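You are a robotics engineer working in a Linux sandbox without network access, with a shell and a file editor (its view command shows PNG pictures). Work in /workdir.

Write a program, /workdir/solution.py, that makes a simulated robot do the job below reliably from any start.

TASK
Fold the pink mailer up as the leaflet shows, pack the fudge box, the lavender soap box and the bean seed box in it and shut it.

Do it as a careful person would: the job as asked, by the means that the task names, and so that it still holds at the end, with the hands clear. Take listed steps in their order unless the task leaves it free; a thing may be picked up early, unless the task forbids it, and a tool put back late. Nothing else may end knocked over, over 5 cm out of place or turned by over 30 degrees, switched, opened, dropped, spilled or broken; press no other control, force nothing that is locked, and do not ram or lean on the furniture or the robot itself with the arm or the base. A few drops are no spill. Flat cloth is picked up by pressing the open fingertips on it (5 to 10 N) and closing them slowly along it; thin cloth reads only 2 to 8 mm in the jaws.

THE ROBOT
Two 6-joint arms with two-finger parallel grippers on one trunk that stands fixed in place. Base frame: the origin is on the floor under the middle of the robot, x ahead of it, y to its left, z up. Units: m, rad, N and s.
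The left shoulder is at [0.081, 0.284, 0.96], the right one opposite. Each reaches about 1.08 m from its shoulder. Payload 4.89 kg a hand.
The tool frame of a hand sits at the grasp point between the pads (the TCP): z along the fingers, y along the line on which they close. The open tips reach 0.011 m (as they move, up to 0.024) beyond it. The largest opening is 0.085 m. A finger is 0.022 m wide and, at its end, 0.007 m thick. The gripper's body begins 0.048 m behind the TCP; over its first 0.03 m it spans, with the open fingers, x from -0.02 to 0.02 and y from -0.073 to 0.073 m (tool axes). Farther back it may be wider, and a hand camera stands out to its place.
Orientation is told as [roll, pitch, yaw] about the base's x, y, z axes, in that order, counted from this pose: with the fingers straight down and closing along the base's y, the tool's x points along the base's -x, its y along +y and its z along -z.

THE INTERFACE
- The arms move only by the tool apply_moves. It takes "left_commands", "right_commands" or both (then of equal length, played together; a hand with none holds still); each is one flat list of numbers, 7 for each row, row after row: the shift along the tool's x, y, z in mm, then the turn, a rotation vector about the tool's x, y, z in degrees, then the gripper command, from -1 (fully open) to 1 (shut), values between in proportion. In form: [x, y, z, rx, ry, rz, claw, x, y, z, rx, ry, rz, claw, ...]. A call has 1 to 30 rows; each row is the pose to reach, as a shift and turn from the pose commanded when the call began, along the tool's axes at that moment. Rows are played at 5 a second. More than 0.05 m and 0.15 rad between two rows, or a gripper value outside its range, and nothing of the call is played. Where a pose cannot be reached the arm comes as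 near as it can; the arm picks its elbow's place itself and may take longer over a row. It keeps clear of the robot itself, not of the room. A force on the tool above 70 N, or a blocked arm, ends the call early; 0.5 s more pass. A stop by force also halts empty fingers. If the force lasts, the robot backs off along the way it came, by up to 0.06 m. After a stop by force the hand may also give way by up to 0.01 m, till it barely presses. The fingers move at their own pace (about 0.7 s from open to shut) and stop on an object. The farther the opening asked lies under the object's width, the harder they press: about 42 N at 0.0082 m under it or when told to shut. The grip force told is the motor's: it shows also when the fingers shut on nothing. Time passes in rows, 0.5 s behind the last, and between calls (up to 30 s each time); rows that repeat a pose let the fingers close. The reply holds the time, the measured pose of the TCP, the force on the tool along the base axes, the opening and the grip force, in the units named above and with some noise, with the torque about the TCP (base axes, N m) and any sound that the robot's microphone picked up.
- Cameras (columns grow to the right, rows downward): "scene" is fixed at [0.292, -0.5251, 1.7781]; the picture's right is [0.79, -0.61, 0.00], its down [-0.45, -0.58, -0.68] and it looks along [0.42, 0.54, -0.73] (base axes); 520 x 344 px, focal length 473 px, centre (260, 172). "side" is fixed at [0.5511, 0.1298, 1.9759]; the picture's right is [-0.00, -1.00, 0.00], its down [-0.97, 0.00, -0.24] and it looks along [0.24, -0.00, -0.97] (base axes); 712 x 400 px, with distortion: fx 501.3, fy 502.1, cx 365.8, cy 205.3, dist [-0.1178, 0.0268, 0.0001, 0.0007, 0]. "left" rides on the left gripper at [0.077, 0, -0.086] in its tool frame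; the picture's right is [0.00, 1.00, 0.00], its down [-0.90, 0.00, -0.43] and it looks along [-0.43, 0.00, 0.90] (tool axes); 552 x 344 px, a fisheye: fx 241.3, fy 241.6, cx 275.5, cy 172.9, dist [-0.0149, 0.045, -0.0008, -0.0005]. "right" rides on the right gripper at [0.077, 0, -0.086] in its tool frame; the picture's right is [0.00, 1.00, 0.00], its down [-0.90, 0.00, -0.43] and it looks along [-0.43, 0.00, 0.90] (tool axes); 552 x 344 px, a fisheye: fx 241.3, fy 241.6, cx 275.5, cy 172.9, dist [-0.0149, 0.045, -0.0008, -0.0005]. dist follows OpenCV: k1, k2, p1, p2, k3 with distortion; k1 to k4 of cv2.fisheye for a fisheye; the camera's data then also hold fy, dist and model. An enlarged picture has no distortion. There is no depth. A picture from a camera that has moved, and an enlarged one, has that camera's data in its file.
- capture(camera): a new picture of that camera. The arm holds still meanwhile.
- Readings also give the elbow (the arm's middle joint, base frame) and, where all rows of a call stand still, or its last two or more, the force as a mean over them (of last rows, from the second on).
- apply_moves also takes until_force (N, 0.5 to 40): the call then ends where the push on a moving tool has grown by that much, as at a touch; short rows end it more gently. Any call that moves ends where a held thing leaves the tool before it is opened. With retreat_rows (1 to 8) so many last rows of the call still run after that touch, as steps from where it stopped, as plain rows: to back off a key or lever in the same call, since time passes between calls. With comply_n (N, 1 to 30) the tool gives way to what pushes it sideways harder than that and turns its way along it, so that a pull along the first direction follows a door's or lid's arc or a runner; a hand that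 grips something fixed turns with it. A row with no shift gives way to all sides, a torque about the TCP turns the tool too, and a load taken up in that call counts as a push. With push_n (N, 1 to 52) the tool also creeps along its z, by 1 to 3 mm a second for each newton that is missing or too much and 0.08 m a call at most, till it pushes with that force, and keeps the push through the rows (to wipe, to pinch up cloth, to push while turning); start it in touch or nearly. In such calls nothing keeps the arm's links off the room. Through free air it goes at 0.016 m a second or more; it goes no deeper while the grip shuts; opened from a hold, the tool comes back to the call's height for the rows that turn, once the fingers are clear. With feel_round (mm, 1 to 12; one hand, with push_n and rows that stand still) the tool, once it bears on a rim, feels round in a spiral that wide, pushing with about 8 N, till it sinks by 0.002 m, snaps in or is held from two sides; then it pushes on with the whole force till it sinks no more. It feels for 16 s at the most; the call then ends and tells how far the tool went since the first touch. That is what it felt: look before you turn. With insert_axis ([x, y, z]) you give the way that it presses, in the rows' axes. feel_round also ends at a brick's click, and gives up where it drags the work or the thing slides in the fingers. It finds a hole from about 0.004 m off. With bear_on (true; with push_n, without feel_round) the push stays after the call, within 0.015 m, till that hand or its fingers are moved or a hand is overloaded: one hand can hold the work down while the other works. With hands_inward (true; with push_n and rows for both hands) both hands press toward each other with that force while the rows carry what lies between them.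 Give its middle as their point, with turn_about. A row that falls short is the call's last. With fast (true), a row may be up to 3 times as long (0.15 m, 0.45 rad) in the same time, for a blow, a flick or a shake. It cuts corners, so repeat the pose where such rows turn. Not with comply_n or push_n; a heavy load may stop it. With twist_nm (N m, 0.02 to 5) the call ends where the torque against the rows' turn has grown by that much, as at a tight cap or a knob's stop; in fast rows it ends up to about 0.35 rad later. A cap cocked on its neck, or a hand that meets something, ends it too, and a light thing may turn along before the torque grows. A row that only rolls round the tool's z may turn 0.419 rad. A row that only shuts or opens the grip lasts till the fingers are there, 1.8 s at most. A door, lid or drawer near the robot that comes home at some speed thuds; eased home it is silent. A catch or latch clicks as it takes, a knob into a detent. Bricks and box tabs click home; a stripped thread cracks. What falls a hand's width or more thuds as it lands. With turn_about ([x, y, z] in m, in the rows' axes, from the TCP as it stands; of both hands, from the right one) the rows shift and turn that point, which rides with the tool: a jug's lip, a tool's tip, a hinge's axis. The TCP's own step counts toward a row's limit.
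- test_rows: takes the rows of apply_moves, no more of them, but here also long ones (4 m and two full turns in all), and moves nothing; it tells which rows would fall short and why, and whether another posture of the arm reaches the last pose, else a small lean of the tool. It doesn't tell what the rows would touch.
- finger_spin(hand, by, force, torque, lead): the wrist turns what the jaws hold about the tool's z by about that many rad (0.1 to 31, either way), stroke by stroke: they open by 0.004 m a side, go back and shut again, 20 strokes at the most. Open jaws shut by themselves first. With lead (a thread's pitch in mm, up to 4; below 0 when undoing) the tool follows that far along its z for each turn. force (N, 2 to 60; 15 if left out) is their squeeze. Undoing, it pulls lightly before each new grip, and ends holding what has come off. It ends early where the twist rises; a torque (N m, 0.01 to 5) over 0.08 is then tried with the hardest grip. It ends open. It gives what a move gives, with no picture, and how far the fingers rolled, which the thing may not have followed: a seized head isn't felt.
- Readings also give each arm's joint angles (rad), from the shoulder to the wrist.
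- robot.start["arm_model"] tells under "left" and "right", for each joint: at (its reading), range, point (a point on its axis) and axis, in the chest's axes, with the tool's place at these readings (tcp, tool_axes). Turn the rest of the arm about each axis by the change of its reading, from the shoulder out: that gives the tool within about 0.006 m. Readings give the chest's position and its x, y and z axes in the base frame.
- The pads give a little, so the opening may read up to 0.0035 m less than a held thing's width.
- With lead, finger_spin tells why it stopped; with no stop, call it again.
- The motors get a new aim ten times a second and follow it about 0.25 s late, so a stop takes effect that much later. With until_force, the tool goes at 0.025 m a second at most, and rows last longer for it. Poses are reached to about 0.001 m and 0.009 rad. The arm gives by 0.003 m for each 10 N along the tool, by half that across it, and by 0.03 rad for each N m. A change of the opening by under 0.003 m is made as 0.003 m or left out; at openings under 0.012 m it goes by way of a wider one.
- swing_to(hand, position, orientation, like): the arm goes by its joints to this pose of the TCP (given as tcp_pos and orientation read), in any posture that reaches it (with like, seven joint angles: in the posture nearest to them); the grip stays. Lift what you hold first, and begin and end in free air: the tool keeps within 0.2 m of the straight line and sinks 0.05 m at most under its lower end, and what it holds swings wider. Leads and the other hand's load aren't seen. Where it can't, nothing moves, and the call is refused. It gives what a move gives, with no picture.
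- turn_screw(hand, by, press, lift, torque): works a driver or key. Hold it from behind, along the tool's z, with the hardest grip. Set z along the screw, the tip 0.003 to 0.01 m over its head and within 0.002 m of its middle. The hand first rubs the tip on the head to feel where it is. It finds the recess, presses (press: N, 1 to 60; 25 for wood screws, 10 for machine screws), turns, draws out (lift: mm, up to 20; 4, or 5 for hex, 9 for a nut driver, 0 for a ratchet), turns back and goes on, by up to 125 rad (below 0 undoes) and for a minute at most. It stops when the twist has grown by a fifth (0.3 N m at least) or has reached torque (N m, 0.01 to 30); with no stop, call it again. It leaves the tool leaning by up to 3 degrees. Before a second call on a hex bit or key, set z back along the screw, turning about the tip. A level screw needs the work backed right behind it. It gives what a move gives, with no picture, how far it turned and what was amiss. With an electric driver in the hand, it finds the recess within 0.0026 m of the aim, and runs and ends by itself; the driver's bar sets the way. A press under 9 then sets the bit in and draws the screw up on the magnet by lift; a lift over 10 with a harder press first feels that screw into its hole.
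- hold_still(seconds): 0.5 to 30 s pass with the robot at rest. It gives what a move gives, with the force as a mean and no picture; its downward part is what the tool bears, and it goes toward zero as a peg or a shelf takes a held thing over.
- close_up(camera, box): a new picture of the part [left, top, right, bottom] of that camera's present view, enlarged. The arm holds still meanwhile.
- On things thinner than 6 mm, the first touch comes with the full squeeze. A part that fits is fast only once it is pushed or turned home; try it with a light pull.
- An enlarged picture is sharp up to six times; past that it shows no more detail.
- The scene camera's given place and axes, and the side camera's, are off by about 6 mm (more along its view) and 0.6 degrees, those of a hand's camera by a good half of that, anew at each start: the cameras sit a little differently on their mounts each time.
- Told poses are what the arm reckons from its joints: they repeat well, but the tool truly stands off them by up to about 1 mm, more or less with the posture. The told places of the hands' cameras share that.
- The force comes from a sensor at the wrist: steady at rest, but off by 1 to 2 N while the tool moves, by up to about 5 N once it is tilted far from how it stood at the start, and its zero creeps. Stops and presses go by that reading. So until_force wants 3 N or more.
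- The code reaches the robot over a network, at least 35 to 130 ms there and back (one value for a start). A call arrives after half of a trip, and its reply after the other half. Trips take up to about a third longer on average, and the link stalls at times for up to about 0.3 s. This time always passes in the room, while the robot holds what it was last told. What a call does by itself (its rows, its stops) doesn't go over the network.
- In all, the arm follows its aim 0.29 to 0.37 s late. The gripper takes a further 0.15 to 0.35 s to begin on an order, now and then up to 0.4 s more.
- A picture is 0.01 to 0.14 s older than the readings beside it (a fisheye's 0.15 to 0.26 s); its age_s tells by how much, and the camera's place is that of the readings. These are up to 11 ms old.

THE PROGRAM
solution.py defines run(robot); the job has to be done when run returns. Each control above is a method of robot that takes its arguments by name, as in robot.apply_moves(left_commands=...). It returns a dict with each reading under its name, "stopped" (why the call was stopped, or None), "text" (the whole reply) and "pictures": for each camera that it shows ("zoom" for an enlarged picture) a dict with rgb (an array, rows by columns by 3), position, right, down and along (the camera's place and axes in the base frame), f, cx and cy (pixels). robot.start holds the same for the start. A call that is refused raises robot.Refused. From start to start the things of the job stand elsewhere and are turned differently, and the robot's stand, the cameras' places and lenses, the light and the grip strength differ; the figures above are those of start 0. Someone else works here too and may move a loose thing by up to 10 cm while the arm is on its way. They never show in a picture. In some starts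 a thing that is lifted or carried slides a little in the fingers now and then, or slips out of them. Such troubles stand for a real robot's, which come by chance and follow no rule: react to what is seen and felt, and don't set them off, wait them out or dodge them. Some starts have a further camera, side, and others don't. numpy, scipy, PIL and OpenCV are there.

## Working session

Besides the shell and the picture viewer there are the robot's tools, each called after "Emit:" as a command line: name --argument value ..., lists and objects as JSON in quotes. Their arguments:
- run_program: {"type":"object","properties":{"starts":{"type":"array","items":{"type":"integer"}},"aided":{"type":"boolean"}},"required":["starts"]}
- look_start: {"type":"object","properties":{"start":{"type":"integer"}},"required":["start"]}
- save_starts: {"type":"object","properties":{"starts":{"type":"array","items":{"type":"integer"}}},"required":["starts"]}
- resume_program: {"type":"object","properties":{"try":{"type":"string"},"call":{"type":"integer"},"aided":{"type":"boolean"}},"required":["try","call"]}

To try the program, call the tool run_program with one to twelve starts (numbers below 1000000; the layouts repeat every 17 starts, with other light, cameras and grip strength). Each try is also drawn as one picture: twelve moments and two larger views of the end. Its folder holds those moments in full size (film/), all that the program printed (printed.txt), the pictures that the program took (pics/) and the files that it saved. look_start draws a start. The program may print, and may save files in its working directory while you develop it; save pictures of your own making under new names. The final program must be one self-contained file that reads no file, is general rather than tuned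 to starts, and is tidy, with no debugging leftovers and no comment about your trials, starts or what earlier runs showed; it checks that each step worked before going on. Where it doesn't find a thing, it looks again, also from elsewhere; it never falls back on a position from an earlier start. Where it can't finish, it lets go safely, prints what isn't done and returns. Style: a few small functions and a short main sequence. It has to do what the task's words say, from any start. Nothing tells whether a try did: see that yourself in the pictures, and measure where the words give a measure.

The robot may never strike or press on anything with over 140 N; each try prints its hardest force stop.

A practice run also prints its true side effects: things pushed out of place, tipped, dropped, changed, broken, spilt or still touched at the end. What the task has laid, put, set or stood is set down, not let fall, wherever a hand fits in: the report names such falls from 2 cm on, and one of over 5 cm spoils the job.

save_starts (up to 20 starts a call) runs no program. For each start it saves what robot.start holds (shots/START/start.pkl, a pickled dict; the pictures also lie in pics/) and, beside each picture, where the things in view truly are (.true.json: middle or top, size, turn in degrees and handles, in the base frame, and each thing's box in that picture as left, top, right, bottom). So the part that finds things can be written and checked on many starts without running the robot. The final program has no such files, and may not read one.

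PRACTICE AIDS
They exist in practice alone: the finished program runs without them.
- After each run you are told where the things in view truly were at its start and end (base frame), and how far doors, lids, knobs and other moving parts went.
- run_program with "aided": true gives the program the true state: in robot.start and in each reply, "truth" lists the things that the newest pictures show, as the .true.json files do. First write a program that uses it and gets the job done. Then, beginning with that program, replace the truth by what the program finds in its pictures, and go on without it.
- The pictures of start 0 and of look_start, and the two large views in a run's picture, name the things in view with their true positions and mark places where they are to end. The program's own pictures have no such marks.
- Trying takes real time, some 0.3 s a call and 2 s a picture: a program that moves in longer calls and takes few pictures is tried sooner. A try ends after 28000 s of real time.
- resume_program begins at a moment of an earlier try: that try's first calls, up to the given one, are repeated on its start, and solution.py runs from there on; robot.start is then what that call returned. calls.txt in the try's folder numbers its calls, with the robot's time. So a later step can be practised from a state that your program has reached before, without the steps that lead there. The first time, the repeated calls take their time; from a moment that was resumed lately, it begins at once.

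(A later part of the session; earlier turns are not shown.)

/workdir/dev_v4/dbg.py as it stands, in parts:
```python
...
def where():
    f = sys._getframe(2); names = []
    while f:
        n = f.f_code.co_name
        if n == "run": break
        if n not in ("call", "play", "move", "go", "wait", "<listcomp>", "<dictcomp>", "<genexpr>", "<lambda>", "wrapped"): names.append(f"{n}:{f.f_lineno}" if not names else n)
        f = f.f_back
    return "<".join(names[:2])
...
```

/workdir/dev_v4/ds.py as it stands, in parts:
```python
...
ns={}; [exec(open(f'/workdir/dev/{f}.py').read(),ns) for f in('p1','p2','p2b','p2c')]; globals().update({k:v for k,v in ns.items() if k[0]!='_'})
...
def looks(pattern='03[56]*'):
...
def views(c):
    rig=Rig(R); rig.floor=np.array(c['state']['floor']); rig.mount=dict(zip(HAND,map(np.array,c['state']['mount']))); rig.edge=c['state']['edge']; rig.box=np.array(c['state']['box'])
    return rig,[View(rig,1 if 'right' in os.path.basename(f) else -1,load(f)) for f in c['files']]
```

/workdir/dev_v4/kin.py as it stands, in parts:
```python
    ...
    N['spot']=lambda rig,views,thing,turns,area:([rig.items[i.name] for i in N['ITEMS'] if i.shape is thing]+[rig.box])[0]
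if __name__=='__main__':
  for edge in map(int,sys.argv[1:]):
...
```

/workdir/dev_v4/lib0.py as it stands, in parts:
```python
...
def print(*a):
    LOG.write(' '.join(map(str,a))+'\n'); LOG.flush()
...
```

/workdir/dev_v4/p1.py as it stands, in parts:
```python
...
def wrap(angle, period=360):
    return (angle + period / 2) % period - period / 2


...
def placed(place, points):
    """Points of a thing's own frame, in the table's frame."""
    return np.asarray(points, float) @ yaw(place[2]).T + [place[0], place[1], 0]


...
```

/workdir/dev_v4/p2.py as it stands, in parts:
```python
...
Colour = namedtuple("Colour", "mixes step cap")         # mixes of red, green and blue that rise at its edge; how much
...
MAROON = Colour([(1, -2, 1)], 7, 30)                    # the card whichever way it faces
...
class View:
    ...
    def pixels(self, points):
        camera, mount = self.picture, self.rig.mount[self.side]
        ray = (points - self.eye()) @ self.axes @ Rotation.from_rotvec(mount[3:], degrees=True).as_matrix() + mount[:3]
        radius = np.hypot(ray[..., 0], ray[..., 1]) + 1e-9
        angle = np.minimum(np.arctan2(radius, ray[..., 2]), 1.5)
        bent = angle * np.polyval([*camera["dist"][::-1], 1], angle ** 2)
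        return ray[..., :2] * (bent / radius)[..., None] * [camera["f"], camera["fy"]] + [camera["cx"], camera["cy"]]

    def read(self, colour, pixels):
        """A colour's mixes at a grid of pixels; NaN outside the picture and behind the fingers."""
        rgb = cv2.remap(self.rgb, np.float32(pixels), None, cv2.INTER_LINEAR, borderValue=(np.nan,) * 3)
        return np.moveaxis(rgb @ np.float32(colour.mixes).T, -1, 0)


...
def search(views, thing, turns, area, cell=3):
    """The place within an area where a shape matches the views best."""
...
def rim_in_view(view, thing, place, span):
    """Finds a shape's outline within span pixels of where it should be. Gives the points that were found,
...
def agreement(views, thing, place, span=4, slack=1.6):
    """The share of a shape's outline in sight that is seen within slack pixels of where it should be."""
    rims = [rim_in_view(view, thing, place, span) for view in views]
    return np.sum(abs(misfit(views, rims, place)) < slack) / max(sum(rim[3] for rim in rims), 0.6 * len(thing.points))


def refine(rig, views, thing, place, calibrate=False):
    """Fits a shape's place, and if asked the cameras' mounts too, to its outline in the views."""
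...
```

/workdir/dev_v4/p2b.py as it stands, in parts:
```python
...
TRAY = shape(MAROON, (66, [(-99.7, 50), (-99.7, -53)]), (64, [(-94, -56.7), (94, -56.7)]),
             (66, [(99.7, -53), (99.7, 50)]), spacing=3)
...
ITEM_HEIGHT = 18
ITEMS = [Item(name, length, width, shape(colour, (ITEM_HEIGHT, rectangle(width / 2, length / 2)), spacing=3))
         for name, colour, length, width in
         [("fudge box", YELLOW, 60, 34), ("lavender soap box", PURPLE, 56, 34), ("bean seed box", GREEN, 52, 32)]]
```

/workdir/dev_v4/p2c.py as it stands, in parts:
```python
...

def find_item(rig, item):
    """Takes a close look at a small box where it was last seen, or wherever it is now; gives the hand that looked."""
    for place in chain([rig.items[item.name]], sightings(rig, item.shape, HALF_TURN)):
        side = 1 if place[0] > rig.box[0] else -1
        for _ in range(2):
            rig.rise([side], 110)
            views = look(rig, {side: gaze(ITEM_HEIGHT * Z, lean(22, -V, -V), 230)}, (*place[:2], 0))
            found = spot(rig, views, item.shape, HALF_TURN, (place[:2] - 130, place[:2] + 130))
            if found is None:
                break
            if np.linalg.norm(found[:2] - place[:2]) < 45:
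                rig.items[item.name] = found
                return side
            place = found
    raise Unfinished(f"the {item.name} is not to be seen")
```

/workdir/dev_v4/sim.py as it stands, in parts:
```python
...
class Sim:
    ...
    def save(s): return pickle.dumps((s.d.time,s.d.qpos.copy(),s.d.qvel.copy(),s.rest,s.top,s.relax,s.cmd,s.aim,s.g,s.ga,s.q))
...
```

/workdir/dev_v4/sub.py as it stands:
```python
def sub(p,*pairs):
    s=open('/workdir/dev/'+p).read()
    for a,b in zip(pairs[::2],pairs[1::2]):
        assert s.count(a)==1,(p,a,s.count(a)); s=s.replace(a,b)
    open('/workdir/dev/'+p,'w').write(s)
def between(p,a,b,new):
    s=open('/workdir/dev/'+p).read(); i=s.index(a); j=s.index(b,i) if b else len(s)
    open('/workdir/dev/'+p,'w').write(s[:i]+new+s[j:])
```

```bash
cd /workdir; cat dev/p2.py; ls runs/055_start218/pics | grep -E "^26[12]|^24[34]"; cat dev/mont; cat dev/ds.py | head -60
```

```text
# ---------------------------------------------------------------- seeing

Colour = namedtuple("Colour", "mixes step cap")         # mixes of red, green and blue that rise at its edge; how much
Shape = namedtuple("Shape", "colour points normals")    # points on a thing's top rim and the way they face
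PINK = Colour([(1.25, -1.5, 1.25)], 7, 200)             # the flat card, also where sunlight bleaches it
MAROON = Colour([(1, -2, 1)], 7, 30)                    # the card whichever way it faces
YELLOW = Colour([(1, 0, -1), (-1, 2.5, -1.5)], 25, 90)
PURPLE = Colour([(0, -1.02, 1), (-1.5, -0.52, 2)], 14, 45)
GREEN = Colour([(-1, 1, 0), (0, 1, -1)], 10, 35)


def shape(colour, *lines, spacing=6):
    """A shape from (height, corners) lines that run anticlockwise round a thing."""
    points, normals = [], []
    for height, corners in lines:
        corners = np.array([(u, v, height) for u, v in corners], float)
        for a, b in zip(corners, corners[1:]):
            count = int(np.linalg.norm(b - a) / spacing)
            points += [a + (b - a) * (k + 0.5) / count for k in range(count)]
            normals += [unit(np.cross(b - a, Z))] * count
    return Shape(colour, np.array(points), np.array(normals))


def on_side(side, corners):
    return corners if side > 0 else [(-u, v) for u, v in corners[::-1]]


def rectangle(u, v):
    return [(-u, -v), (u, -v), (u, v), (-u, v), (-u, -v)]


class View:
    """A picture of a hand's fisheye camera."""

    def __init__(self, rig, side, picture):
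        self.rig, self.side, self.picture = rig, side, picture
        self.axes = TO_BASE.T @ np.column_stack([picture["right"], picture["down"], picture["along"]])
        row, column = np.indices(picture["rgb"].shape[:2]) - np.reshape([picture["cy"], picture["cx"]], (2, 1, 1))
        clear = (row < 12 + 0.62 * np.maximum(0, abs(column) - 25)) & (np.hypot(row, column) < 1.08 * picture["f"])
        rgb = cv2.GaussianBlur(np.float32(picture["rgb"]) + 1, (0, 0), 0.6)
        cast = rgb[clear] / rgb[clear][:, 1:2]
        greyest = np.argsort(np.ptp(cast, axis=1))[:len(cast) // 2]
        rgb += (rgb / np.median(cast[greyest], axis=0) - rgb) * np.clip((255 - rgb) / 60, 0, 1)    # white stays white
        self.rgb = np.where(clear[..., None], rgb, np.float32("nan"))

    def eye(self):
        return (np.array(self.picture["position"]) * 1000 - self.rig.floor) @ TO_BASE

    def pixels(self, points):
        camera, mount = self.picture, self.rig.mount[self.side]
        ray = (points - self.eye()) @ self.axes @ Rotation.from_rotvec(mount[3:], degrees=True).as_matrix() + mount[:3]
        radius = np.hypot(ray[..., 0], ray[..., 1]) + 1e-9
        angle = np.minimum(np.arctan2(radius, ray[..., 2]), 1.5)
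        bent = angle * np.polyval([*camera["dist"][::-1], 1], angle ** 2)
        return ray[..., :2] * (bent / radius)[..., None] * [camera["f"], camera["fy"]] + [camera["cx"], camera["cy"]]

    def read(self, colour, pixels):
        """A colour's mixes at a grid of pixels; NaN outside the picture and behind the fingers."""
        rgb = cv2.remap(self.rgb, np.float32(pixels), None, cv2.INTER_LINEAR, borderValue=(np.nan,) * 3)
        return np.moveaxis(rgb @ np.float32(colour.mixes).T, -1, 0)


def contrast(views, colour, points):
    """For a grid of points: in how many views each lies just inside an edge of a colour."""
    total = 0
    for view in views:
        seen = view.read(colour, view.pixels(points)).min(axis=0)
        around = cv2.blur(np.nan_to_num(seen), (25, 25)) / (cv2.blur(np.float32(np.isfinite(seen)), (25, 25)) + 1e-6)
        total = total + np.nan_to_num(np.clip((seen - np.maximum(around, 0)) / colour.step - 0.3, 0, 1))
    return total


def patch(views, colour, area, height):
    """The middle of the strongest patch of a colour within an area (least and greatest u and v), or None."""
    us, vs = [np.arange(low, high, 3) for low, high in zip(*area)]
    seen = contrast(views, colour, np.dstack(np.broadcast_arrays(us[None], vs[:, None], height)))
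    _, top, _, (column, row) = cv2.minMaxLoc(cv2.GaussianBlur(seen, (0, 0), 4, borderType=cv2.BORDER_CONSTANT))
    return np.array([us[column], vs[row]]) if top > 0.4 else None


def search(views, thing, turns, area, cell=3):
    """The place within an area where a shape matches the views best."""
    size = int(np.linalg.norm(thing.points[:, :2], axis=1).max() / cell) + 4
    us, vs = [np.arange(low - size * cell, high + size * cell + 1, cell) for low, high in zip(*area)]
    levels = {z: (thing.points[:, 2] == z) | (z == 0) for z in {0, *thing.points[:, 2]}}
    maps = {z: contrast(views, thing.colour, np.dstack(np.broadcast_arrays(us[None], vs[:, None], z))) for z in levels}
    best = []
    for angle in turns:
        score = 0
        for z, chosen in levels.items():
            stencil = np.zeros((2 * size + 1,) * 2, "f4")
            for offset in (-8, -4, 4, 8):
                beside = placed((0, 0, angle), (thing.points + offset * thing.normals)[chosen])
                cells = np.rint(beside / cell).astype(int)
                np.add.at(stencil, (cells[:, 1] + size, cells[:, 0] + size), -np.sign(offset))
            score = score + cv2.matchTemplate(maps[z], stencil, cv2.TM_CCORR)
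        _, top, _, (column, row) = cv2.minMaxLoc(score)
        best.append((top, us[column + size], vs[row + size], angle))
    return np.array(max(best)[1:], float)


def rim_in_view(view, thing, place, span):
    """Finds a shape's outline within span pixels of where it should be. Gives the points that were found,
    their directions in the picture, how far along these they lie, and how many points were in sight."""
    outward = thing.normals @ yaw(place[2]).T
    facing = np.sum(outward * (view.eye() - placed(place, thing.points)), axis=1) > 0
    points = thing.points.copy()
    points[facing, 2] = CARD
    pixels = view.pixels(placed(place, points))
    along = view.pixels(placed(place, points) + np.cross(Z, outward)) - pixels
    across = along[:, ::-1] * [-1, 1] / np.linalg.norm(along, axis=1)[:, None]
    profile = view.read(thing.colour, pixels[:, None] + np.linspace(span, -span, 24)[:, None] * across[:, None])
    profile = np.min(profile - profile[..., :3].max(axis=2, keepdims=True), axis=0)
    rise = np.minimum(np.maximum.accumulate(profile, axis=1), thing.colour.cap)
    filled = np.clip(rise / (rise[:, -1:] + 1e-6) * 2 - 0.5, 0, 1)
    found = (rise[:, -1] > thing.colour.step) & (np.sum((filled > 0) & (filled < 1), axis=1) * span / 12 < 3)
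    target = np.sum(pixels * across, axis=1) + span * (2 * filled.mean(axis=1) - 1)
    return points[found], across[found], target[found], np.isfinite(rise[:, -1]).sum()


def misfit(views, rims, place):
    return np.concatenate([np.sum(view.pixels(placed(place, points)) * across, axis=1) - target
                           for view, (points, across, target, _) in zip(views, rims)])


def agreement(views, thing, place, span=4, slack=1.6):
    """The share of a shape's outline in sight that is seen within slack pixels of where it should be."""
    rims = [rim_in_view(view, thing, place, span) for view in views]
    return np.sum(abs(misfit(views, rims, place)) < slack) / max(sum(rim[3] for rim in rims), 0.6 * len(thing.points))


def refine(rig, views, thing, place, calibrate=False):
    """Fits a shape's place, and if asked the cameras' mounts too, to its outline in the views."""
    def residuals(values):
        if calibrate:
            rig.mount = {1: values[4:10], -1: values[10:]}
        prior = np.r_[0.02, 0.02, 0.02, 3, np.tile([0.4] * 3 + [4] * 3, 2)][:len(values)] * (values - first)
        return np.r_[prior, misfit(views, rims, values) + values[3]]

    first = values = np.r_[place, np.zeros(13 if calibrate else 1)]
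    for span in (9, 6, 4, 3.5):
        rims = [rim_in_view(view, thing, values, span) for view in views]
        values = least_squares(residuals, values, loss="cauchy", f_scale=span / 5).x
    return np.array([*values[:2], wrap(values[2])])

#!/usr/bin/env python3
import sys,glob,cv2,numpy as np
# mont [run|-] cols [scale] [names...]
a=sys.argv[1:]
d=sorted(glob.glob('/workdir/runs/*'))[-1] if a[0]=='-' else sorted(glob.glob(f'/workdir/runs/{a[0]}*'))[-1]
cols=int(a[1]); sc=float(a[2]) if len(a)>2 else 1
fs=[f for f in sorted(glob.glob(d+'/pics/*.png')) if not f.split('/')[-1].startswith('000')]
if len(a)>3:
    if a[3]=='film': fs=sorted(glob.glob(d+'/film/*.png'))
    elif ':' in a[3]: i,j=[int(x) if x else None for x in a[3].split(':')]; fs=fs[i:j]
    else: fs=[f for n in a[3:] for f in fs if f.split('/')[-1].startswith(n)]
ims=[cv2.imread(f) for f in fs]
ims=[cv2.resize(i,None,fx=sc,fy=sc,interpolation=cv2.INTER_AREA if sc<1 else cv2.INTER_CUBIC) for i in ims]
H=max(i.shape[0] for i in ims); W=max(i.shape[1] for i in ims)
out=np.zeros((H*((len(ims)+cols-1)//cols),W*min(cols,len(ims)),3),np.uint8)
for k,(i,f) in enumerate(zip(ims,fs)):
    i=i.copy(); cv2.putText(i,f.split('/')[-1][:-4],(4,16),0,0.5,(0,255,255),1)
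    out[k//cols*H:k//cols*H+i.shape[0],k%cols*W:k%cols*W+i.shape[1]]=i
cv2.imwrite('/workdir/my/m.png',out); print(out.shape)
"""Data set of the looks taken in earlier tries: looks(pattern) yields dicts."""
import re,glob,json,os,pickle,sys,numpy as np,cv2
ns={}; [exec(open(f'/workdir/dev/{f}.py').read(),ns) for f in('p1','p2','p2b','p2c')]; globals().update({k:v for k,v in ns.items() if k[0]!='_'})
np.set_printoptions(precision=1,suppress=True,linewidth=200)
def load(f):
    c=json.load(open(f+'.json')); c['rgb']=cv2.imread(f+'.png')[...,::-1].copy(); return c
class R: start=pickle.load(open('/workdir/shots/9/start.pkl','rb'))
def looks(pattern='03[56]*'):
    for d in sorted(glob.glob('/workdir/runs/'+pattern)):
        if not os.path.exists(d+'/log.txt'): continue
        pics=[p[:-4] for p in sorted(glob.glob(d+'/pics/*.png')) if not os.path.basename(p).startswith('000')]
        L=open(d+'/log.txt').read().split('\n'); S=[json.loads(l.split(' ',3)[3]) for l in L if l.startswith('STATE')]
        if not S: continue
        st=S[0]; k=0; cur=None; last=''; nfm=0; out=[]
        for l in L:
            if l.startswith('STATE'): st=json.loads(l.split(' ',3)[3])
            elif ' pic ' in l[:12]:
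                if cur is None: cur=dict(run=os.path.basename(d),files=[],state=st,line=last,see=[]); out.append(cur)
                cur['files'].append(pics[k]); k+=1; cur['truth']={n:np.array(v) for n,v in json.loads(l.split(' ',3)[3]).items()}
            elif l.startswith('#'): cur=None; last=l
            elif 'SEE' in l and out: out[-1]['see'].append(l.strip())
        for c in out:
            c['ang']={a:int(b) for a,b in re.findall(r'\b([A-Z]+)=(-?\d+)',c['line'])}
            c['who']=c['see'][0].split()[1] if c['see'] else c['line'].split()[1]
            yield c
def views(c):
    rig=Rig(R); rig.floor=np.array(c['state']['floor']); rig.mount=dict(zip(HAND,map(np.array,c['state']['mount']))); rig.edge=c['state']['edge']; rig.box=np.array(c['state']['box'])
    return rig,[View(rig,1 if 'right' in os.path.basename(f) else -1,load(f)) for f in c['files']]
```

```bash
cd /workdir; cat > dev/e23.py <<'E'
from ds import *
cs=[c for c in looks('055_start218') if 'find_mailer' in c['who'] and '-13.' in c['see'][0]]
c=cs[0]; rig,vs=views(c); print(c['files'],c['see'],rig.box)
p=rig.box
s=search(vs,TRAY,p[2]+np.arange(-8,9,2),(p[:2]-20,p[:2]+20)); print('search',s)
r=refine(rig,vs,TRAY,s); print(r,agreement(vs,TRAY,r))
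r2=refine(rig,vs,TRAY,p); print(r2,agreement(vs,TRAY,r2))
ims=[]
for v in vs:
    im=cv2.resize(v.picture['rgb'][...,::-1],None,fx=3,fy=3,interpolation=cv2.INTER_CUBIC)
    for pl,col in((r,(0,255,255)),(r2,(0,255,0))):
        rim=rim_in_view(v,TRAY,pl,4)
        for q in v.pixels(placed(pl,rim[0])): cv2.circle(im,tuple(int(x) for x in q*3+1),1,col,-1)
    ims.append(im[50:750,400:1250])
cv2.imwrite('/workdir/my/m.png',np.hstack(ims))
E
cd dev; python3 e23.py
```

```text
['/workdir/runs/055_start218/pics/304_right', '/workdir/runs/055_start218/pics/305_left'] ['SEE find_mailer:430<measure pink mailer [-14.8 691.   -0.1] agree 0.91 err [  0.2 -13.   -1.1]'] [-15.  706.6   0.4]
search [-14.  695.6  -1.6]
[-14.8 691.   -0.1] 0.9076923076923077
[-15.  706.5   0.3] 0.9461538461538461
```

View /workdir/my/m.png

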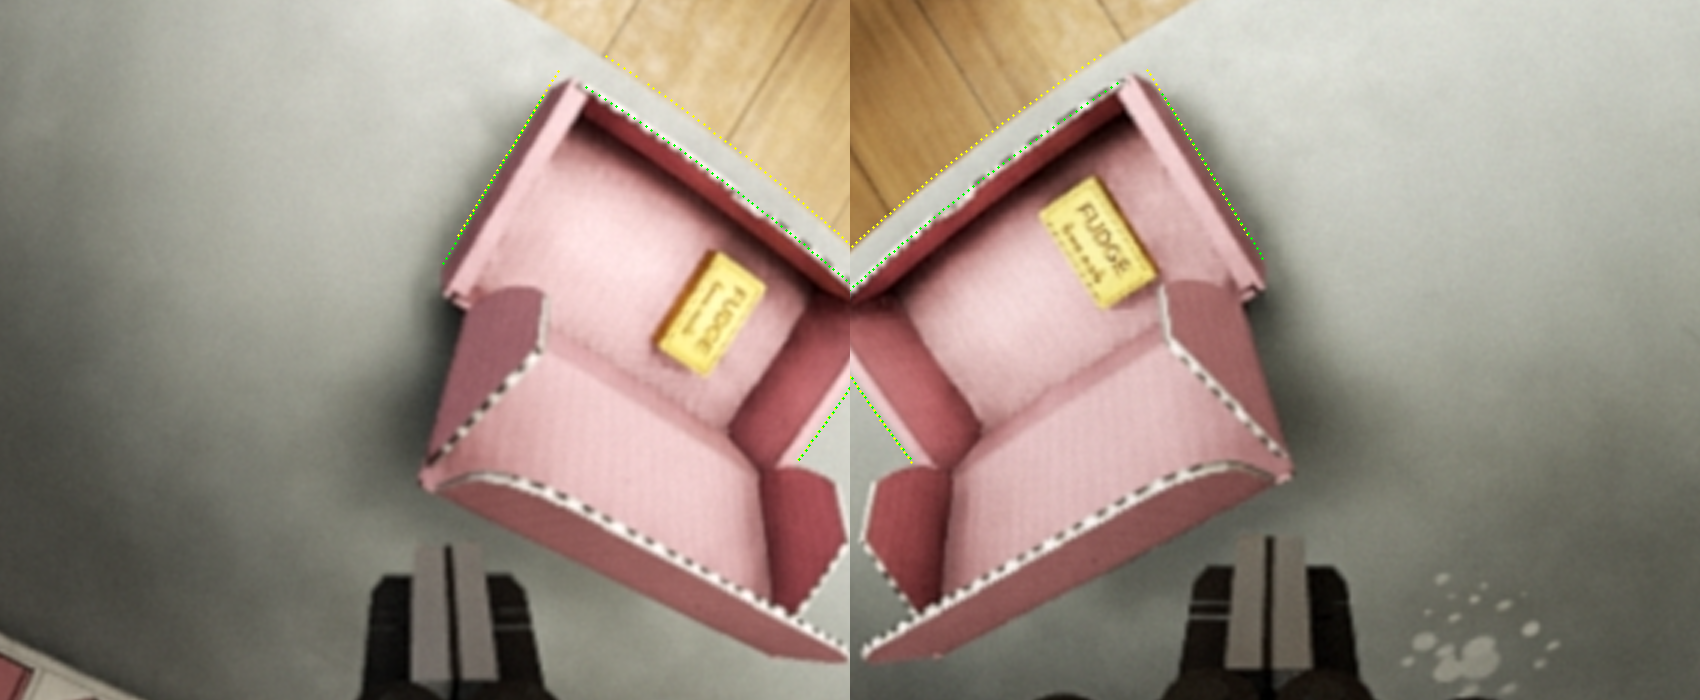

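```bash
cd /workdir; cat > dev/e23.py <<'E'
from ds import *
import collections
# profiles across the front rim: floor, table strip, wall
seen=set()
for c in looks('0[45][0-9]_*'):
    if 'find_mailer' not in c['who'] or len(c['files'])!=2 or c['run'] in seen: continue
    if c['ang'].get('LOW',0)<80: continue
    seen.add(c['run']); rig,vs=views(c); t=c['truth']['pink mailer']
    out=c['run']
    for v in vs:
        pts=np.array([[(u,vv,64) for u in (-60,-20,20,60)] for vv in (-90,-80,-72,-68,-64,-60,-54,-50)],float)
        r=v.read(MAROON,v.pixels(placed(t,pts)))[0]
        out+=' | '+' '.join(f'{x:4.0f}' for x in np.nanmedian(r,axis=1))
    print(out, f'{t[1]-rig.edge:.0f}')
E
cd dev; python3 e23.py 2>&1 | tail -50
```

```text
/workdir/dev/e23.py:13: RuntimeWarning: All-NaN slice encountered
  out+=' | '+' '.join(f'{x:4.0f}' for x in np.nanmedian(r,axis=1))
040_start35 |    7    5    6    5    5   42   17   26 |    7    7    7    7    7    6   13   50 88
041_start35 |    7    5    6    5    5   42   17   26 |    7    7    7    7    7    6   13   50 88
042_start34 |  nan  nan  nan  nan  nan  nan  nan  nan |    6    6    7    7    7    7   33   42 86
043_start34 |    6    8    8    7    8    7   27   41 |    2    3    7    7    5    6   21   42 88
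044_start34 |    6    9    8    7    7    5   28   37 |    3    4    6    6    5    6   22   42 94
045_start36 |    6    6    7    8    8    8   33   68 |    1    2    2    5    6    4   31   67 81
045_start42 |  -12  -12   -9   -0    6    8   57   79 |   -5   -5   -4   -2    7    8   54   91 80
045_start43 |    4    5    4    4    3    2   26   57 |    4    2    5    6    6    7   39   81 82
045_start47 |   -2   -2   15   15   13   17   75   80 |   -8   -8    7    6    5    5   62   87 87
045_start59 |    7    7    7    8    8    8   30   61 |    3    4    5    9    8    9   25   59 84
045_start63 |    7    7    7    6    5    5   32   65 |    4    3    5    8    5    5   27   62 84
045_start66 |    2   -0    2    7    7    7   57   68 |    2    1    4    6    5    7   56   70 82
045_start71 |  -11  -11   -7    0    3    4   27   87 |   -5   -6   -5    3    4    4   26   95 84
045_start77 |    8    8    8    8    7    7   31   64 |    3    3    4    8    8    7   32   62 82
045_start80 |   -6   -5   -5    1    6    5   56   89 |    2    1    2    7    6    6   50   98 82
045_start88 |  -10  -10   -3    1    1    1   35   97 |   -5   -7    1    6    6    6   35   88 85
045_start92 |    2    2    3    7    9    9   53   77 |    2    3    3    8    6    6   47   81 84
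048_start105 |    3    2    4    6    5    7   30   60 |    3    3    3    6    6    5   38   76 84
055_start205 |    7    8    8   10    7    8   32   59 |    2    2    3    4    7    7   25   57 79
055_start207 |    3    3    8   11   10   11   66   62 |    3    2    6    7    6    9   68   64 84
055_start209 |  -16  -17  -15  -12  -10   -9   27   68 |    3    3    4    6    6    5   54   90 82
055_start210 |   -4   -4    5    7    7    8   60   86 |   -9   -7   -3    3    4    5   54  102 84
055_start212 |    4    4    5    7    8    9   35   76 |    4    2    4    6    6    5   28   70 84
055_start213 |    7    6    8    6    6    5   25   54 |    2    2    3    6    8    8   34   67 83
055_start214 |   -7   -6    4    3    5    7   62   85 |   -5   -6    2    7    6    6   60   80 84
055_start216 |  -10   -8   -2   -2   -1   -1   72   94 |   -1   -3    3    4    5    6   65   81 83
055_start217 |    5    4    5    6    6    6   44   56 |    2    3    4    6    5    6   48   70 82
055_start218 |   -9   -7   -5    4    7    7   48   94 |   -8  -10   -8    5    7    7   48   93 83
055_start219 |  -10  -11   -6    3    4    3   40   64 |   -8   -7   -1    6    5    6   44   67 83
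055_start220 |   -1   -1    3    5    6    5   67   95 |    4    3    5    4    3    5   51   72 84
```

```bash
cd /workdir; nproc; cat > dev/e24.py <<'E'
from ds import *
import multiprocessing as mp, inspect, warnings
warnings.simplefilter('ignore')
src=open('/workdir/dev/p2.py').read()
a=src.index('def rim_in_view'); b=src.index('def misfit')
old=src[a:b]; new=old.replace("profile[..., :3].max(axis=2, keepdims=True)","profile[..., :3].max(axis=2, keepdims=True, initial=0)")
VAR=[(7,30,0),(7,30,1),(12,30,1),(16,30,1),(16,40,1),(20,40,1)]
cs=[c for c in looks('0[45][0-9]_*') if 'find_mailer' in c['who'] and len(c['files'])==2 and c['ang'].get('LOW',0)>80 and c['see']]
def job(k):
    c=cs[k]; rig,vs=views(c); t=c['truth']['pink mailer']; out=[]
    rng=np.random.default_rng(k); p=rig.box+np.r_[rng.uniform(-3,3,2),0]
    for step,cap,base in VAR:
        exec(new if base else old,ns)
        T=TRAY._replace(colour=Colour([(1,-2,1)],step,cap))
        s=search(vs,T,p[2]+np.arange(-8,9,2),(p[:2]-20,p[:2]+20))
        r=refine(rig,vs,T,s); w=refine(rig,vs,T,t+[0,-12,0])
        out.append([*(s-t),*(r-t),agreement(vs,T,r),(w-t)[1],agreement(vs,T,w)])
    return out
if __name__=='__main__':
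    print(len(cs))
    R_=np.array(mp.Pool().map(job,range(len(cs)))); np.save('/workdir/my/e24.npy',R_)
    np.set_printoptions(precision=2)
    for j,v in enumerate(VAR):
        r=R_[:,j]; bad=(abs(r[:,7]-1.5)>5)&(r[:,8]>0.55)
        print(v,'search v',np.percentile(r[:,1],[0,2,50,98,100]),'fit v',np.percentile(r[:,4],[0,2,50,98,100]),'u',np.percentile(r[:,3],[0,100]),'agree',np.percentile(r[:,6],[0,2,10,50]),'trap',bad.sum(), r[bad,8].max() if bad.any() else 0)
        print('    ',[(cs[k]['run'],round(r[k,6],2)) for k in np.argsort(r[:,6])[:4]])
E
cd dev; time OMP_NUM_THREADS=1 python3 e24.py
```

```text
2
229
(7, 30, 0) search v [-10.4   -9.77  -6.76   1.48  23.33] fit v [-12.97  -0.08   2.6    4.62  25.59] u [-4.57  1.2 ] agree [0.5  0.84 0.88 0.95] trap 75 0.9384615384615385
     [('055_start212', np.float64(0.5)), ('048_start105', np.float64(0.52)), ('040_start35', np.float64(0.74)), ('041_start35', np.float64(0.74))]
(7, 30, 1) search v [-10.4   -9.77  -6.76   1.48  23.33] fit v [-0.5   0.09  2.59  4.62 25.55] u [-4.57  1.19] agree [0.5  0.84 0.88 0.95] trap 36 0.8307692307692308
     [('055_start212', np.float64(0.5)), ('048_start105', np.float64(0.51)), ('040_start35', np.float64(0.74)), ('041_start35', np.float64(0.74))]
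(12, 30, 1) search v [-10.4  -10.09  -7.28   0.36   2.96] fit v [-0.5   0.09  2.59  4.41  5.1 ] u [-4.57  1.19] agree [0.74 0.86 0.88 0.95] trap 2 0.6923076923076923
     [('040_start35', np.float64(0.74)), ('041_start35', np.float64(0.74)), ('045_start47', np.float64(0.83)), ('055_start216', np.float64(0.85))]
(16, 30, 1) search v [-10.76 -10.14  -7.7   -0.77   4.6 ] fit v [-0.52  0.09  2.59  4.41  5.1 ] u [-4.57  1.19] agree [0.74 0.86 0.88 0.95] trap 3 0.6692307692307692
     [('040_start35', np.float64(0.74)), ('041_start35', np.float64(0.74)), ('045_start47', np.float64(0.83)), ('055_start216', np.float64(0.85))]
(16, 40, 1) search v [-10.76 -10.14  -7.7   -0.77   4.6 ] fit v [-0.52  0.07  2.52  4.27  5.03] u [-4.86  1.15] agree [0.74 0.83 0.88 0.93] trap 2 0.5961538461538461
     [('040_start35', np.float64(0.74)), ('041_start35', np.float64(0.74)), ('042_start34', np.float64(0.78)), ('042_start34', np.float64(0.82))]
(20, 40, 1) search v [-11.11 -10.26  -7.81  -1.52   6.29] fit v [-0.54  0.06  2.52  4.26  5.03] u [-4.86  1.15] agree [0.74 0.81 0.87 0.93] trap 1 0.5576923076923077
     [('040_start35', np.float64(0.74)), ('041_start35', np.float64(0.74)), ('042_start34', np.float64(0.76)), ('042_start34', np.float64(0.77))]
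real	0m56.214s
user	1m48.207s
sys	0m1.122s
```

```bash
cd /workdir; cat > dev/e25.py <<'E'
from ds import *
import multiprocessing as mp, warnings
warnings.simplefilter('ignore')
src=open('/workdir/dev/p2.py').read()
a=src.index('def rim_in_view'); b=src.index('def misfit')
exec(src[a:b].replace("profile[..., :3].max(axis=2, keepdims=True)","profile[..., :3].max(axis=2, keepdims=True, initial=0)"),ns)
a=src.index('def search'); b=src.index('def rim_in_view'); old=src[a:b]
L="levels = {z: (thing.points[:, 2] == z) | (z == 0) for z in {0, *thing.points[:, 2]}}"
assert L in old
S=[old, old.replace(L,"levels = {z: thing.points[:, 2] == z for z in set(thing.points[:, 2])}"),
   old.replace(L,"levels = {z: thing.points[:, 2] == z for z in set(thing.points[:, 2])}; levels[0] = abs(thing.normals[:,0])>0.5")]
cs=[c for c in looks('0[45][0-9]_*') if 'find_mailer' in c['who'] and len(c['files'])==2 and c['ang'].get('LOW',0)>80 and c['see']]
T=TRAY._replace(colour=Colour([(1,-2,1)],14,35))
def job(k):
    c=cs[k]; rig,vs=views(c); t=c['truth']['pink mailer']; out=[]
    rng=np.random.default_rng(k); p=t+np.r_[rng.uniform(-12,12,2),rng.uniform(-3,3)]
    for s_ in S:
        exec(s_,ns)
        s=ns['search'](vs,T,p[2]+np.arange(-8,9,2),(p[:2]-20,p[:2]+20))
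        r=refine(rig,vs,T,s)
        out.append([*(s-t),*(r-t),agreement(vs,T,r)])
    return out,[(refine(rig,vs,T,t+[0,d,0])-t)[1] for d in (-16,-14,-12,-10,10,12,14)]
if __name__=='__main__':
    res=mp.Pool().map(job,range(len(cs))); R_=np.array([r[0] for r in res]); B=np.array([r[1] for r in res])
    np.set_printoptions(precision=2)
    for j in range(len(S)):
        r=R_[:,j]
        print(j,'search u',np.percentile(r[:,0],[0,50,100]),'v',np.percentile(r[:,1],[0,2,50,98,100]),'turn',np.percentile(r[:,2],[0,100]),'fit v',np.percentile(r[:,4],[0,2,50,98,100]),'u',np.percentile(r[:,3],[0,100]),'agree',np.percentile(r[:,6],[0,2,10,50]))
    print('basin',(abs(B-2.5)<3.5).mean(axis=0))
E
cd dev; time OMP_NUM_THREADS=1 python3 e25.py
```

```text
0 search u [-4.24 -0.58  6.33] v [-12.02 -10.5   -7.36  -1.53   0.58] turn [-2.88  3.65] fit v [-0.53  0.09  2.57  4.41  5.06] u [-4.71  1.17] agree [0.74 0.86 0.88 0.94]
1 search u [-10.24  -0.56   8.64] v [-10.12  -1.74   1.84   5.05   6.58] turn [-2.88  2.12] fit v [-0.53  0.09  2.57  4.41  5.06] u [-4.72  1.17] agree [0.74 0.86 0.88 0.94]
2 search u [-4.25 -0.65  2.81] v [-10.12  -4.33   1.69   4.84   6.58] turn [-2.88  2.36] fit v [-0.53  0.09  2.57  4.41  5.06] u [-4.72  1.17] agree [0.74 0.86 0.88 0.94]
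basin [0.22 0.35 0.87 1.   1.   1.   0.99]
real	0m42.303s
user	1m20.985s
sys	0m0.519s
```

```bash
cd /workdir; cat > dev/e25.py <<'E'
from ds import *
import multiprocessing as mp, warnings
warnings.simplefilter('ignore')
src=open('/workdir/dev/p2.py').read()
a=src.index('def rim_in_view'); b=src.index('def misfit'); RO=src[a:b]
RN=RO.replace("profile[..., :3].max(axis=2, keepdims=True)","profile[..., :3].max(axis=2, keepdims=True, initial=0)")
a=src.index('def search'); b=src.index('def rim_in_view'); old=src[a:b]
L="levels = {z: (thing.points[:, 2] == z) | (z == 0) for z in {0, *thing.points[:, 2]}}"
exec(old.replace(L,"tops = thing.points[:, 2]; feet = np.maximum(tops - ITEM_HEIGHT, 0); levels = {z: (tops == z) | (feet == z) for z in {*tops, *feet}}"),ns)
al=list(looks('0[345][0-9]_*'))
cs=[c for c in al if 'find_mailer' in c['who'] and len(c['files'])==2 and c['ang'].get('LOW',0)>80 and c['see'] and c['run']>'04']
its=[c for c in al if 'find_item' in c['who'] and len(c['files'])==1 and c['see']]
T=TRAY._replace(colour=Colour([(1,-2,1)],14,35))
def job(k):
    exec(RN,ns)
    c=cs[k]; rig,vs=views(c); t=c['truth']['pink mailer']
    rng=np.random.default_rng(k); p=t+np.r_[rng.uniform(-12,12,2),rng.uniform(-3,3)]
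    s=ns['search'](vs,T,p[2]+np.arange(-8,9,2),(p[:2]-20,p[:2]+20))
    r=refine(rig,vs,T,s)
    return [*(s-t),*(r-t),agreement(vs,T,r)]
def job2(k):
    c=its[k]; rig,vs=views(c); it=[i for i in ITEMS if i.name in c['see'][0]][0]; t=c['truth'][it.name]; out=[]
    for R_ in (RO,RN):
        exec(R_,ns); r=refine(rig,vs,it.shape,t+[2,-2,3]); out+=[np.linalg.norm((r-t)[:2]),abs(wrap((r-t)[2],180)),agreement(vs,it.shape,r)]
    return out+[ITEMS.index(it)]
if __name__=='__main__':
    np.set_printoptions(precision=2)
    r=np.array(mp.Pool().map(job,range(len(cs))))
    print('search u',np.percentile(r[:,0],[0,50,100]),'v',np.percentile(r[:,1],[0,2,50,98,100]),'turn',np.percentile(r[:,2],[0,100]),'fit v',np.percentile(r[:,4],[0,2,50,98,100]),'u',np.percentile(r[:,3],[0,100]),'agree',np.percentile(r[:,6],[0,2,10,50]))
    q=np.array(mp.Pool().map(job2,range(len(its)))); print(len(q))
    for i in range(3):
        x=q[(q[:,6]==i)&(q[:,2]>0.4)]
        print(i,len(x),'old',np.percentile(x[:,0],[50,95,100]),np.percentile(x[:,1],[50,100]),np.percentile(x[:,2],[0,2,10]),'new',np.percentile(x[:,3],[50,95,100]),np.percentile(x[:,4],[50,100]),np.percentile(x[:,5],[0,2,10]))
    print([(its[k]['run'],q[k].round(2).tolist()) for k in np.argsort(q[:,5]-q[:,2])[:5]])
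E
cd dev; time OMP_NUM_THREADS=1 python3 e25.py
```

```text
search u [-9.57 -0.62  3.06] v [-18.02  -3.74   0.16   3.38  19.53] turn [-2.35  2.14] fit v [-17.56  -0.06   2.57   4.5   16.96] u [-4.72  1.17] agree [0.42 0.84 0.88 0.94]
380
0 116 old [1.18 2.15 3.1 ] [0.36 1.11] [0.65 0.75 0.91] new [1.19 2.15 3.1 ] [0.35 1.11] [0.66 0.76 0.91]
1 132 old [2.03 4.24 4.57] [0.32 2.65] [0.71 0.8  0.95] new [2.11 4.31 4.85] [0.3  2.91] [0.64 0.78 0.93]
2 121 old [1.76 4.04 4.88] [0.28 1.6 ] [0.72 0.82 0.94] new [1.76 4.07 4.92] [0.28 1.56] [0.76 0.82 0.94]
[('037_start42', [1.81, 0.93, 0.79, 2.22, 0.28, 0.64, 1.0]), ('055_start210', [1.65, 0.69, 0.93, 1.7, 0.66, 0.83, 1.0]), ('045_start42', [2.17, 0.83, 0.84, 1.62, 0.26, 0.78, 1.0]), ('037_start35', [1.74, 0.26, 0.98, 1.82, 0.16, 0.93, 1.0]), ('045_start80', [3.17, 1.0, 0.97, 3.18, 0.98, 0.93, 1.0])]
real	0m26.330s
user	0m47.682s
sys	0m2.759s
```

```bash
cd /workdir; cat > dev/e25.py <<'E'
from ds import *
import multiprocessing as mp, warnings
warnings.simplefilter('ignore')
src=open('/workdir/dev/p2.py').read()
a=src.index('def rim_in_view'); b=src.index('def misfit'); RO=src[a:b]
RN=RO.replace("profile[..., :3].max(axis=2, keepdims=True)","profile[..., :3].max(axis=2, keepdims=True, initial=0)")
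a=src.index('def search'); b=src.index('def rim_in_view'); old=src[a:b]
L="levels = {z: (thing.points[:, 2] == z) | (z == 0) for z in {0, *thing.points[:, 2]}}"
S={'old':old,'f18':old.replace(L,"tops = thing.points[:, 2]; feet = np.maximum(tops - 18, 0); levels = {z: (tops == z) | (feet == z) for z in {*tops, *feet}}"),
'f30':old.replace(L,"tops = thing.points[:, 2]; feet = np.maximum(tops - 32, 0); levels = {z: (tops == z) | (feet == z) for z in {*tops, *feet}}")}
al=list(looks('0[45][0-9]_*'))
cs=[c for c in al if 'find_mailer' in c['who'] and len(c['files'])==2 and c['ang'].get('LOW',0)>80 and c['see']]
VAR=[(s,g,st) for s in S for g,st in ((-2,14),(-2.06,10),(-2.1,10))]
def job(k):
    exec(RN,ns)
    c=cs[k]; rig,vs=views(c); t=c['truth']['pink mailer']; out=[]
    rng=np.random.default_rng(k); p=t+np.r_[rng.uniform(-12,12,2),rng.uniform(-3,3)]
    for s_,g,st in VAR:
        exec(S[s_],ns); T=TRAY._replace(colour=Colour([(1,g,1)],st,30))
        s=ns['search'](vs,T,p[2]+np.arange(-8,9,2),(p[:2]-20,p[:2]+20))
        r=refine(rig,vs,T,s); out.append([*(s-t),*(r-t),agreement(vs,T,r)])
    return out
if __name__=='__main__':
    np.set_printoptions(precision=2)
    R_=np.array(mp.Pool().map(job,range(len(cs))))
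    for j,v in enumerate(VAR):
        r=R_[:,j]
        print(v,'search u',np.percentile(r[:,0],[0,100]),'v',np.percentile(r[:,1],[0,2,50,98,100]),'fit v',np.percentile(r[:,4],[0,50,100]),'agree',np.percentile(r[:,6],[0,2,10,50]),[(cs[k]['run'],cs[k]['files'][0][-9:]) for k in np.where(abs(r[:,1])>12)[0]])
E
cd dev; time OMP_NUM_THREADS=1 python3 e25.py
```

```text
('old', -2, 14) search u [-4.24  6.33] v [-12.02 -10.5   -7.36  -1.53   0.58] fit v [-0.51  2.59  5.1 ] agree [0.74 0.86 0.88 0.95] [('042_start34', '437_right')]
('old', -2.06, 10) search u [-4.24  7.17] v [-9.96 -9.63 -6.35  0.28  1.53] fit v [-0.88  2.36  4.74] agree [0.74 0.81 0.88 0.95] []
('old', -2.1, 10) search u [-6.57  7.17] v [-9.96 -8.5  -5.81  0.39  1.53] fit v [-0.9   2.4   4.78] agree [0.64 0.73 0.81 0.93] []
('f18', -2, 14) search u [-9.57  3.06] v [-18.02  -3.74   0.16   3.38  19.53] fit v [-17.39   2.59  18.62] agree [0.43 0.84 0.88 0.95] [('042_start34', '377_right'), ('042_start34', '437_right')]
('f18', -2.06, 10) search u [-9.57  4.32] v [-6.28 -2.81  0.6   3.35  3.63] fit v [-0.88  2.36  4.74] agree [0.74 0.81 0.88 0.95] []
('f18', -2.1, 10) search u [-9.57  4.32] v [-6.28 -2.76  0.94  3.38  3.68] fit v [-0.9   2.4   4.78] agree [0.64 0.73 0.81 0.93] []
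('f30', -2, 14) search u [-11.25   4.14] v [-7.12 -5.41 -1.52  2.65  3.58] fit v [-0.51  2.59  5.1 ] agree [0.74 0.86 0.88 0.95] []
('f30', -2.06, 10) search u [-11.69   5.64] v [-7.12 -4.62 -1.15  2.65  3.58] fit v [-0.88  2.36  4.74] agree [0.74 0.81 0.88 0.95] []
('f30', -2.1, 10) search u [-11.69   7.14] v [-6.28 -4.09 -0.89  2.7   3.58] fit v [-0.9   2.4   4.78] agree [0.64 0.73 0.81 0.93] []
real	0m58.501s
user	1m53.316s
sys	0m0.501s
```

```bash
cd /workdir; dev/mont 042_start34 2 1 377 378 437 438
```

```text
(344, 1104, 3)
```

View /workdir/my/m.png

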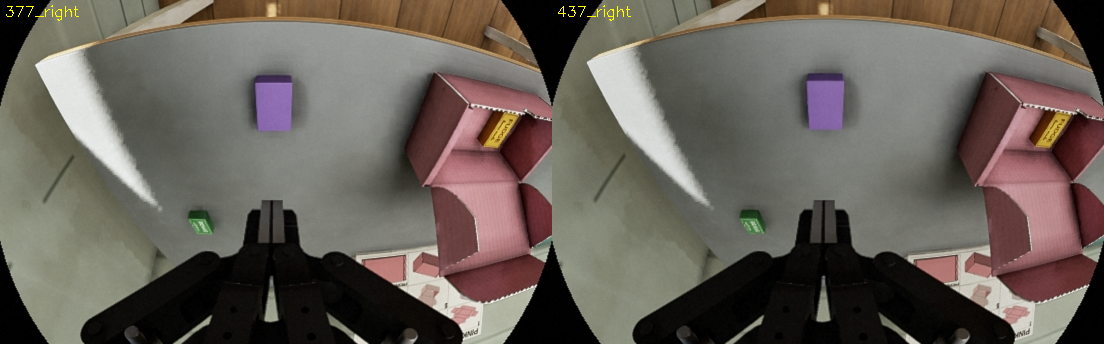

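```bash
cd /workdir/dev; python3 - <<'E'
from sub import *
sub('p2.py','''Colour = namedtuple("Colour", "mixes step cap")         # mixes of red, green and blue that rise at its edge; how much
''','''# Mixes of red, green and blue that rise at a colour's edge, by a step at least, counted from a ground up to a cap.
Colour = namedtuple("Colour", "mixes step cap ground", defaults=[-np.inf])
''','''MAROON = Colour([(1, -2, 1)], 7, 30)                    # the card''','''MAROON = Colour([(1, -2, 1)], 14, 30, 0)                # the card''',
'''    levels = {z: (thing.points[:, 2] == z) | (z == 0) for z in {0, *thing.points[:, 2]}}
''','''    tops, feet = thing.points[:, 2], np.maximum(thing.points[:, 2] - ITEM_HEIGHT, 0)
    levels = {z: (tops == z) | (feet == z) for z in {*tops, *feet}}
''','''    profile = np.min(profile - profile[..., :3].max(axis=2, keepdims=True), axis=0)''',
'''    profile = np.min(profile - profile[..., :3].max(axis=2, keepdims=True, initial=thing.colour.ground), axis=0)''')
E
cat > e26.py <<'E'
from ds import *
import multiprocessing as mp, warnings
warnings.simplefilter('ignore')
al=list(looks('04[58]_*'))+list(looks('055_*'))
cs=[c for c in al if 'find_mailer' in c['who'] and len(c['files'])==2 and c['ang'].get('LOW',0)>80 and c['see']]
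def job(k):
    c=cs[k]; rig,vs=views(c); t=c['truth']['pink mailer']
    rng=np.random.default_rng(k); p=t+np.r_[rng.uniform(-12,12,2),rng.uniform(-3,3)]
    s=search(vs,TRAY,p[2]+np.arange(-8,9,2),(p[:2]-20,p[:2]+20)); r=refine(rig,vs,TRAY,s)
    return [*(s-t),*(r-t),agreement(vs,TRAY,r)]
if __name__=='__main__':
    np.set_printoptions(precision=2); r=np.array(mp.Pool().map(job,range(len(cs)))); print(len(r)); print(np.percentile(r,[0,2,50,98,100],axis=0))
E
OMP_NUM_THREADS=1 python3 e26.py
```

```text
182
[[-8.58 -3.57 -1.78 -2.2  -0.46 -0.96  0.83]
 [-7.62 -2.57 -1.5  -2.08  0.51 -0.85  0.87]
 [-0.38  0.47  0.09 -0.24  2.45 -0.22  0.95]
 [ 2.42  3.78  1.5   1.13  4.53  0.43  1.  ]
 [ 3.34  4.92  2.09  1.19  5.1   0.74  1.  ]]
```

```bash
cd /workdir; grep "STATE pack" runs/055_start218/log.txt | cut -c1-20; dev/res 055_start212 110 "raise_front_wall(rig)"
```

```text
STATE pack 245 {"flo
STATE pack 277 {"flo
STATE pack 300 {"flo
```

Emit:
resume_program --try "055_start212" --call 110 --aided true

```text
start 212: the program ran to its end; ended at 255 s after 10 calls; force stops 1, the hardest at 70 N; side effects: none; picture: runs/056_start212/film.png
truly, at the start (base frame, m): pink mailer middle [0.778, -0.01, 0.741], turned 137.0 degrees; fudge box middle [0.734, 0.336, 0.749], turned 85.0 degrees; pink mailer inside top [0.775, -0.013, 0.743], turned 137.0 degrees; lavender soap box middle [0.728, -0.367, 0.749], turned 162.0 degrees; bean seed box middle [0.975, -0.235, 0.749], turned -51.0 degrees; pink mailer tuck flap middle [0.608, -0.193, 0.741], turned to -0.0 degrees (shut 90.0, open 0.0); pink mailer left lid wing middle [0.743, -0.209, 0.741], turned to 0.0 degrees (shut 90.0, open 0.0); pink mailer right inner wall middle [0.632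, 0.126, 0.741], turned to 0.0 degrees (shut 90.0, open 0.0); pink mailer right wall top middle [0.657, 0.102, 0.741], turned to 0.0 degrees (shut 90.0, open 0.0); pink mailer lid middle [0.663, -0.134, 0.741], turned to -0.0 degrees (shut 90.0, open 0.0); pink mailer right outer wall middle [0.683, 0.079, 0.741], turned to -0.0 degrees (shut 90.0, open 0.0); pink mailer right front ear middle [0.749, 0.133, 0.741], turned to -0.0 degrees (shut 90.0, open 0.0); pink mailer right back ear middle [0.634, 0.009, 0.741], turned to 0.0 degrees (shut 90.0, open 0.0); pink mailer left back ear middle [0.808, -0.152, 0.741], turned to 0.0 degrees (shut 90.0, open 0.0); pink mailer back wall middle [0.72, -0.073, 0.741], turned to -0.0 degrees (shut 90.0, open 0.0); pink mailer right lid wing middle [0.582, -0.059, 0.741], turned to 0.0 degrees (shut 90.0, open 0.0)
truly, at the end (base frame, m): pink mailer middle [0.65, 0.015, 0.741], turned -89.0 degrees; fudge box middle [0.73, 0.381, 0.749], turned 85.0 degrees; pink mailer inside top [0.654, 0.015, 0.743], turned -89.0 degrees; lavender soap box middle [0.728, -0.367, 0.749], turned 162.0 degrees; bean seed box middle [0.909, -0.321, 0.749], turned -50.0 degrees; pink mailer right lid wing middle [0.717, -0.095, 0.857], turned to 0.0 degrees (shut 90.0, open 0.0); pink mailer left lid wing middle [0.713, 0.126, 0.857], turned to 0.5 degrees (shut 90.0, open 0.0); pink mailer left inner wall middle [0.647, 0.214, 0.742], turned to -0.0 degrees (shut 90.0, open 0.0); pink mailer right inner wall middle [0.654, -0.185, 0.742], turned to -0.1 degrees (shut 90.0, open 0.0); pink mailer right front ear middle [0.593, -0.105, 0.771], turned to -5.0 degrees (shut 90.0, open 0.0); pink mailer left front ear middle [0.589, 0.132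, 0.771], turned to -5.0 degrees (shut 90.0, open 0.0); pink mailer right wall top middle [0.653, -0.15, 0.742], turned to -0.0 degrees (shut 90.0, open 0.0); pink mailer left wall top middle [0.647, 0.179, 0.742], turned to 0.0 degrees (shut 90.0, open 0.0); pink mailer right outer wall middle [0.652, -0.115, 0.742], turned to 0.2 degrees (shut 90.0, open 0.0); pink mailer right back ear middle [0.714, -0.103, 0.771], turned to -11.2 degrees (shut 90.0, open 0.0); pink mailer left back ear middle [0.709, 0.134, 0.771], turned to -11.2 degrees (shut 90.0, open 0.0)
truly, parts that move: pink mailer tuck flap turns from 90 (shut) to 0 (open) degrees: -0 at the start, -0 to 2.4 on the way, 1.4 at the end; pink mailer left lid wing turns from 90 (shut) to 0 (open) degrees: 0 at the start, 0 to 0.6 on the way, 0.5 at the end; pink mailer right inner wall turns from 90 (shut) to 0 (open) degrees: 0 at the start, -0.2 to 0.1 on the way, -0.1 at the end; pink mailer right wall top turns from 90 (shut) to 0 (open) degrees: 0 at the start, -0.3 to 0 on the way, -0 at the end; pink mailer lid turns from 90 (shut) to 0 (open) degrees: -0 at the start, -11.5 to 7.2 on the way, -0.2 at the end; pink mailer right outer wall turns from 90 (shut) to 0 (open) degrees: -0 at the start, -1.6 to 0.2 on the way, 0.2 at the end; pink mailer right front ear turns from 90 (shut) to 0 (open) degrees: -0 at the start, -16.7 to -0 on the way, -5 at the end; pink mailer right back ear turns from 90 (shut) to 0 (open) degrees: 0 at the start, -25.1 to 0.1 on the way, -11.2 at the end
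```

```bash
cd /workdir; dev/res 055_start212 110 "axes = squared(lean(50, U - V, -Z))
def on_wall(angle, u=25):
    along, push = swing(-V, Z, angle)
    return against(axes, [u, -54, CARD] + 53 * along, along, push, 9.3, 60)
rig.go(1, [Pose(tip, axes) for tip in ([90, -135, 60], [40, -130, 10], [30, -128, -22])])
hold_down(rig, -1, 0, 28, FULL_GAP)
rig.go(1, list(map(on_wall, (-8, 10, 30, 50, 70, 90, 110, 130))), step=8)
for a in (135, 138, 141, 144, 147, 150, 152):
    rig.go(1, [on_wall(a)], step=8); log('TQ', a, np.array(rig.reading['left_torque']) @ TO_BASE * 1000, np.array(rig.reading['right_torque']) @ TO_BASE * 1000)
for c in ('left', 'right'): rig.robot.capture(camera=c)
for u in (25, 25, 45, 45):
    rig.go(1, [on_wall(a, u) for a in (140, 130, 120)], step=8); log('TRY', u)
    rig.go(1, [on_wall(a, u) for a in (130, 135, 140, 146, 152)], step=8)"
```

```text
(no output)
```

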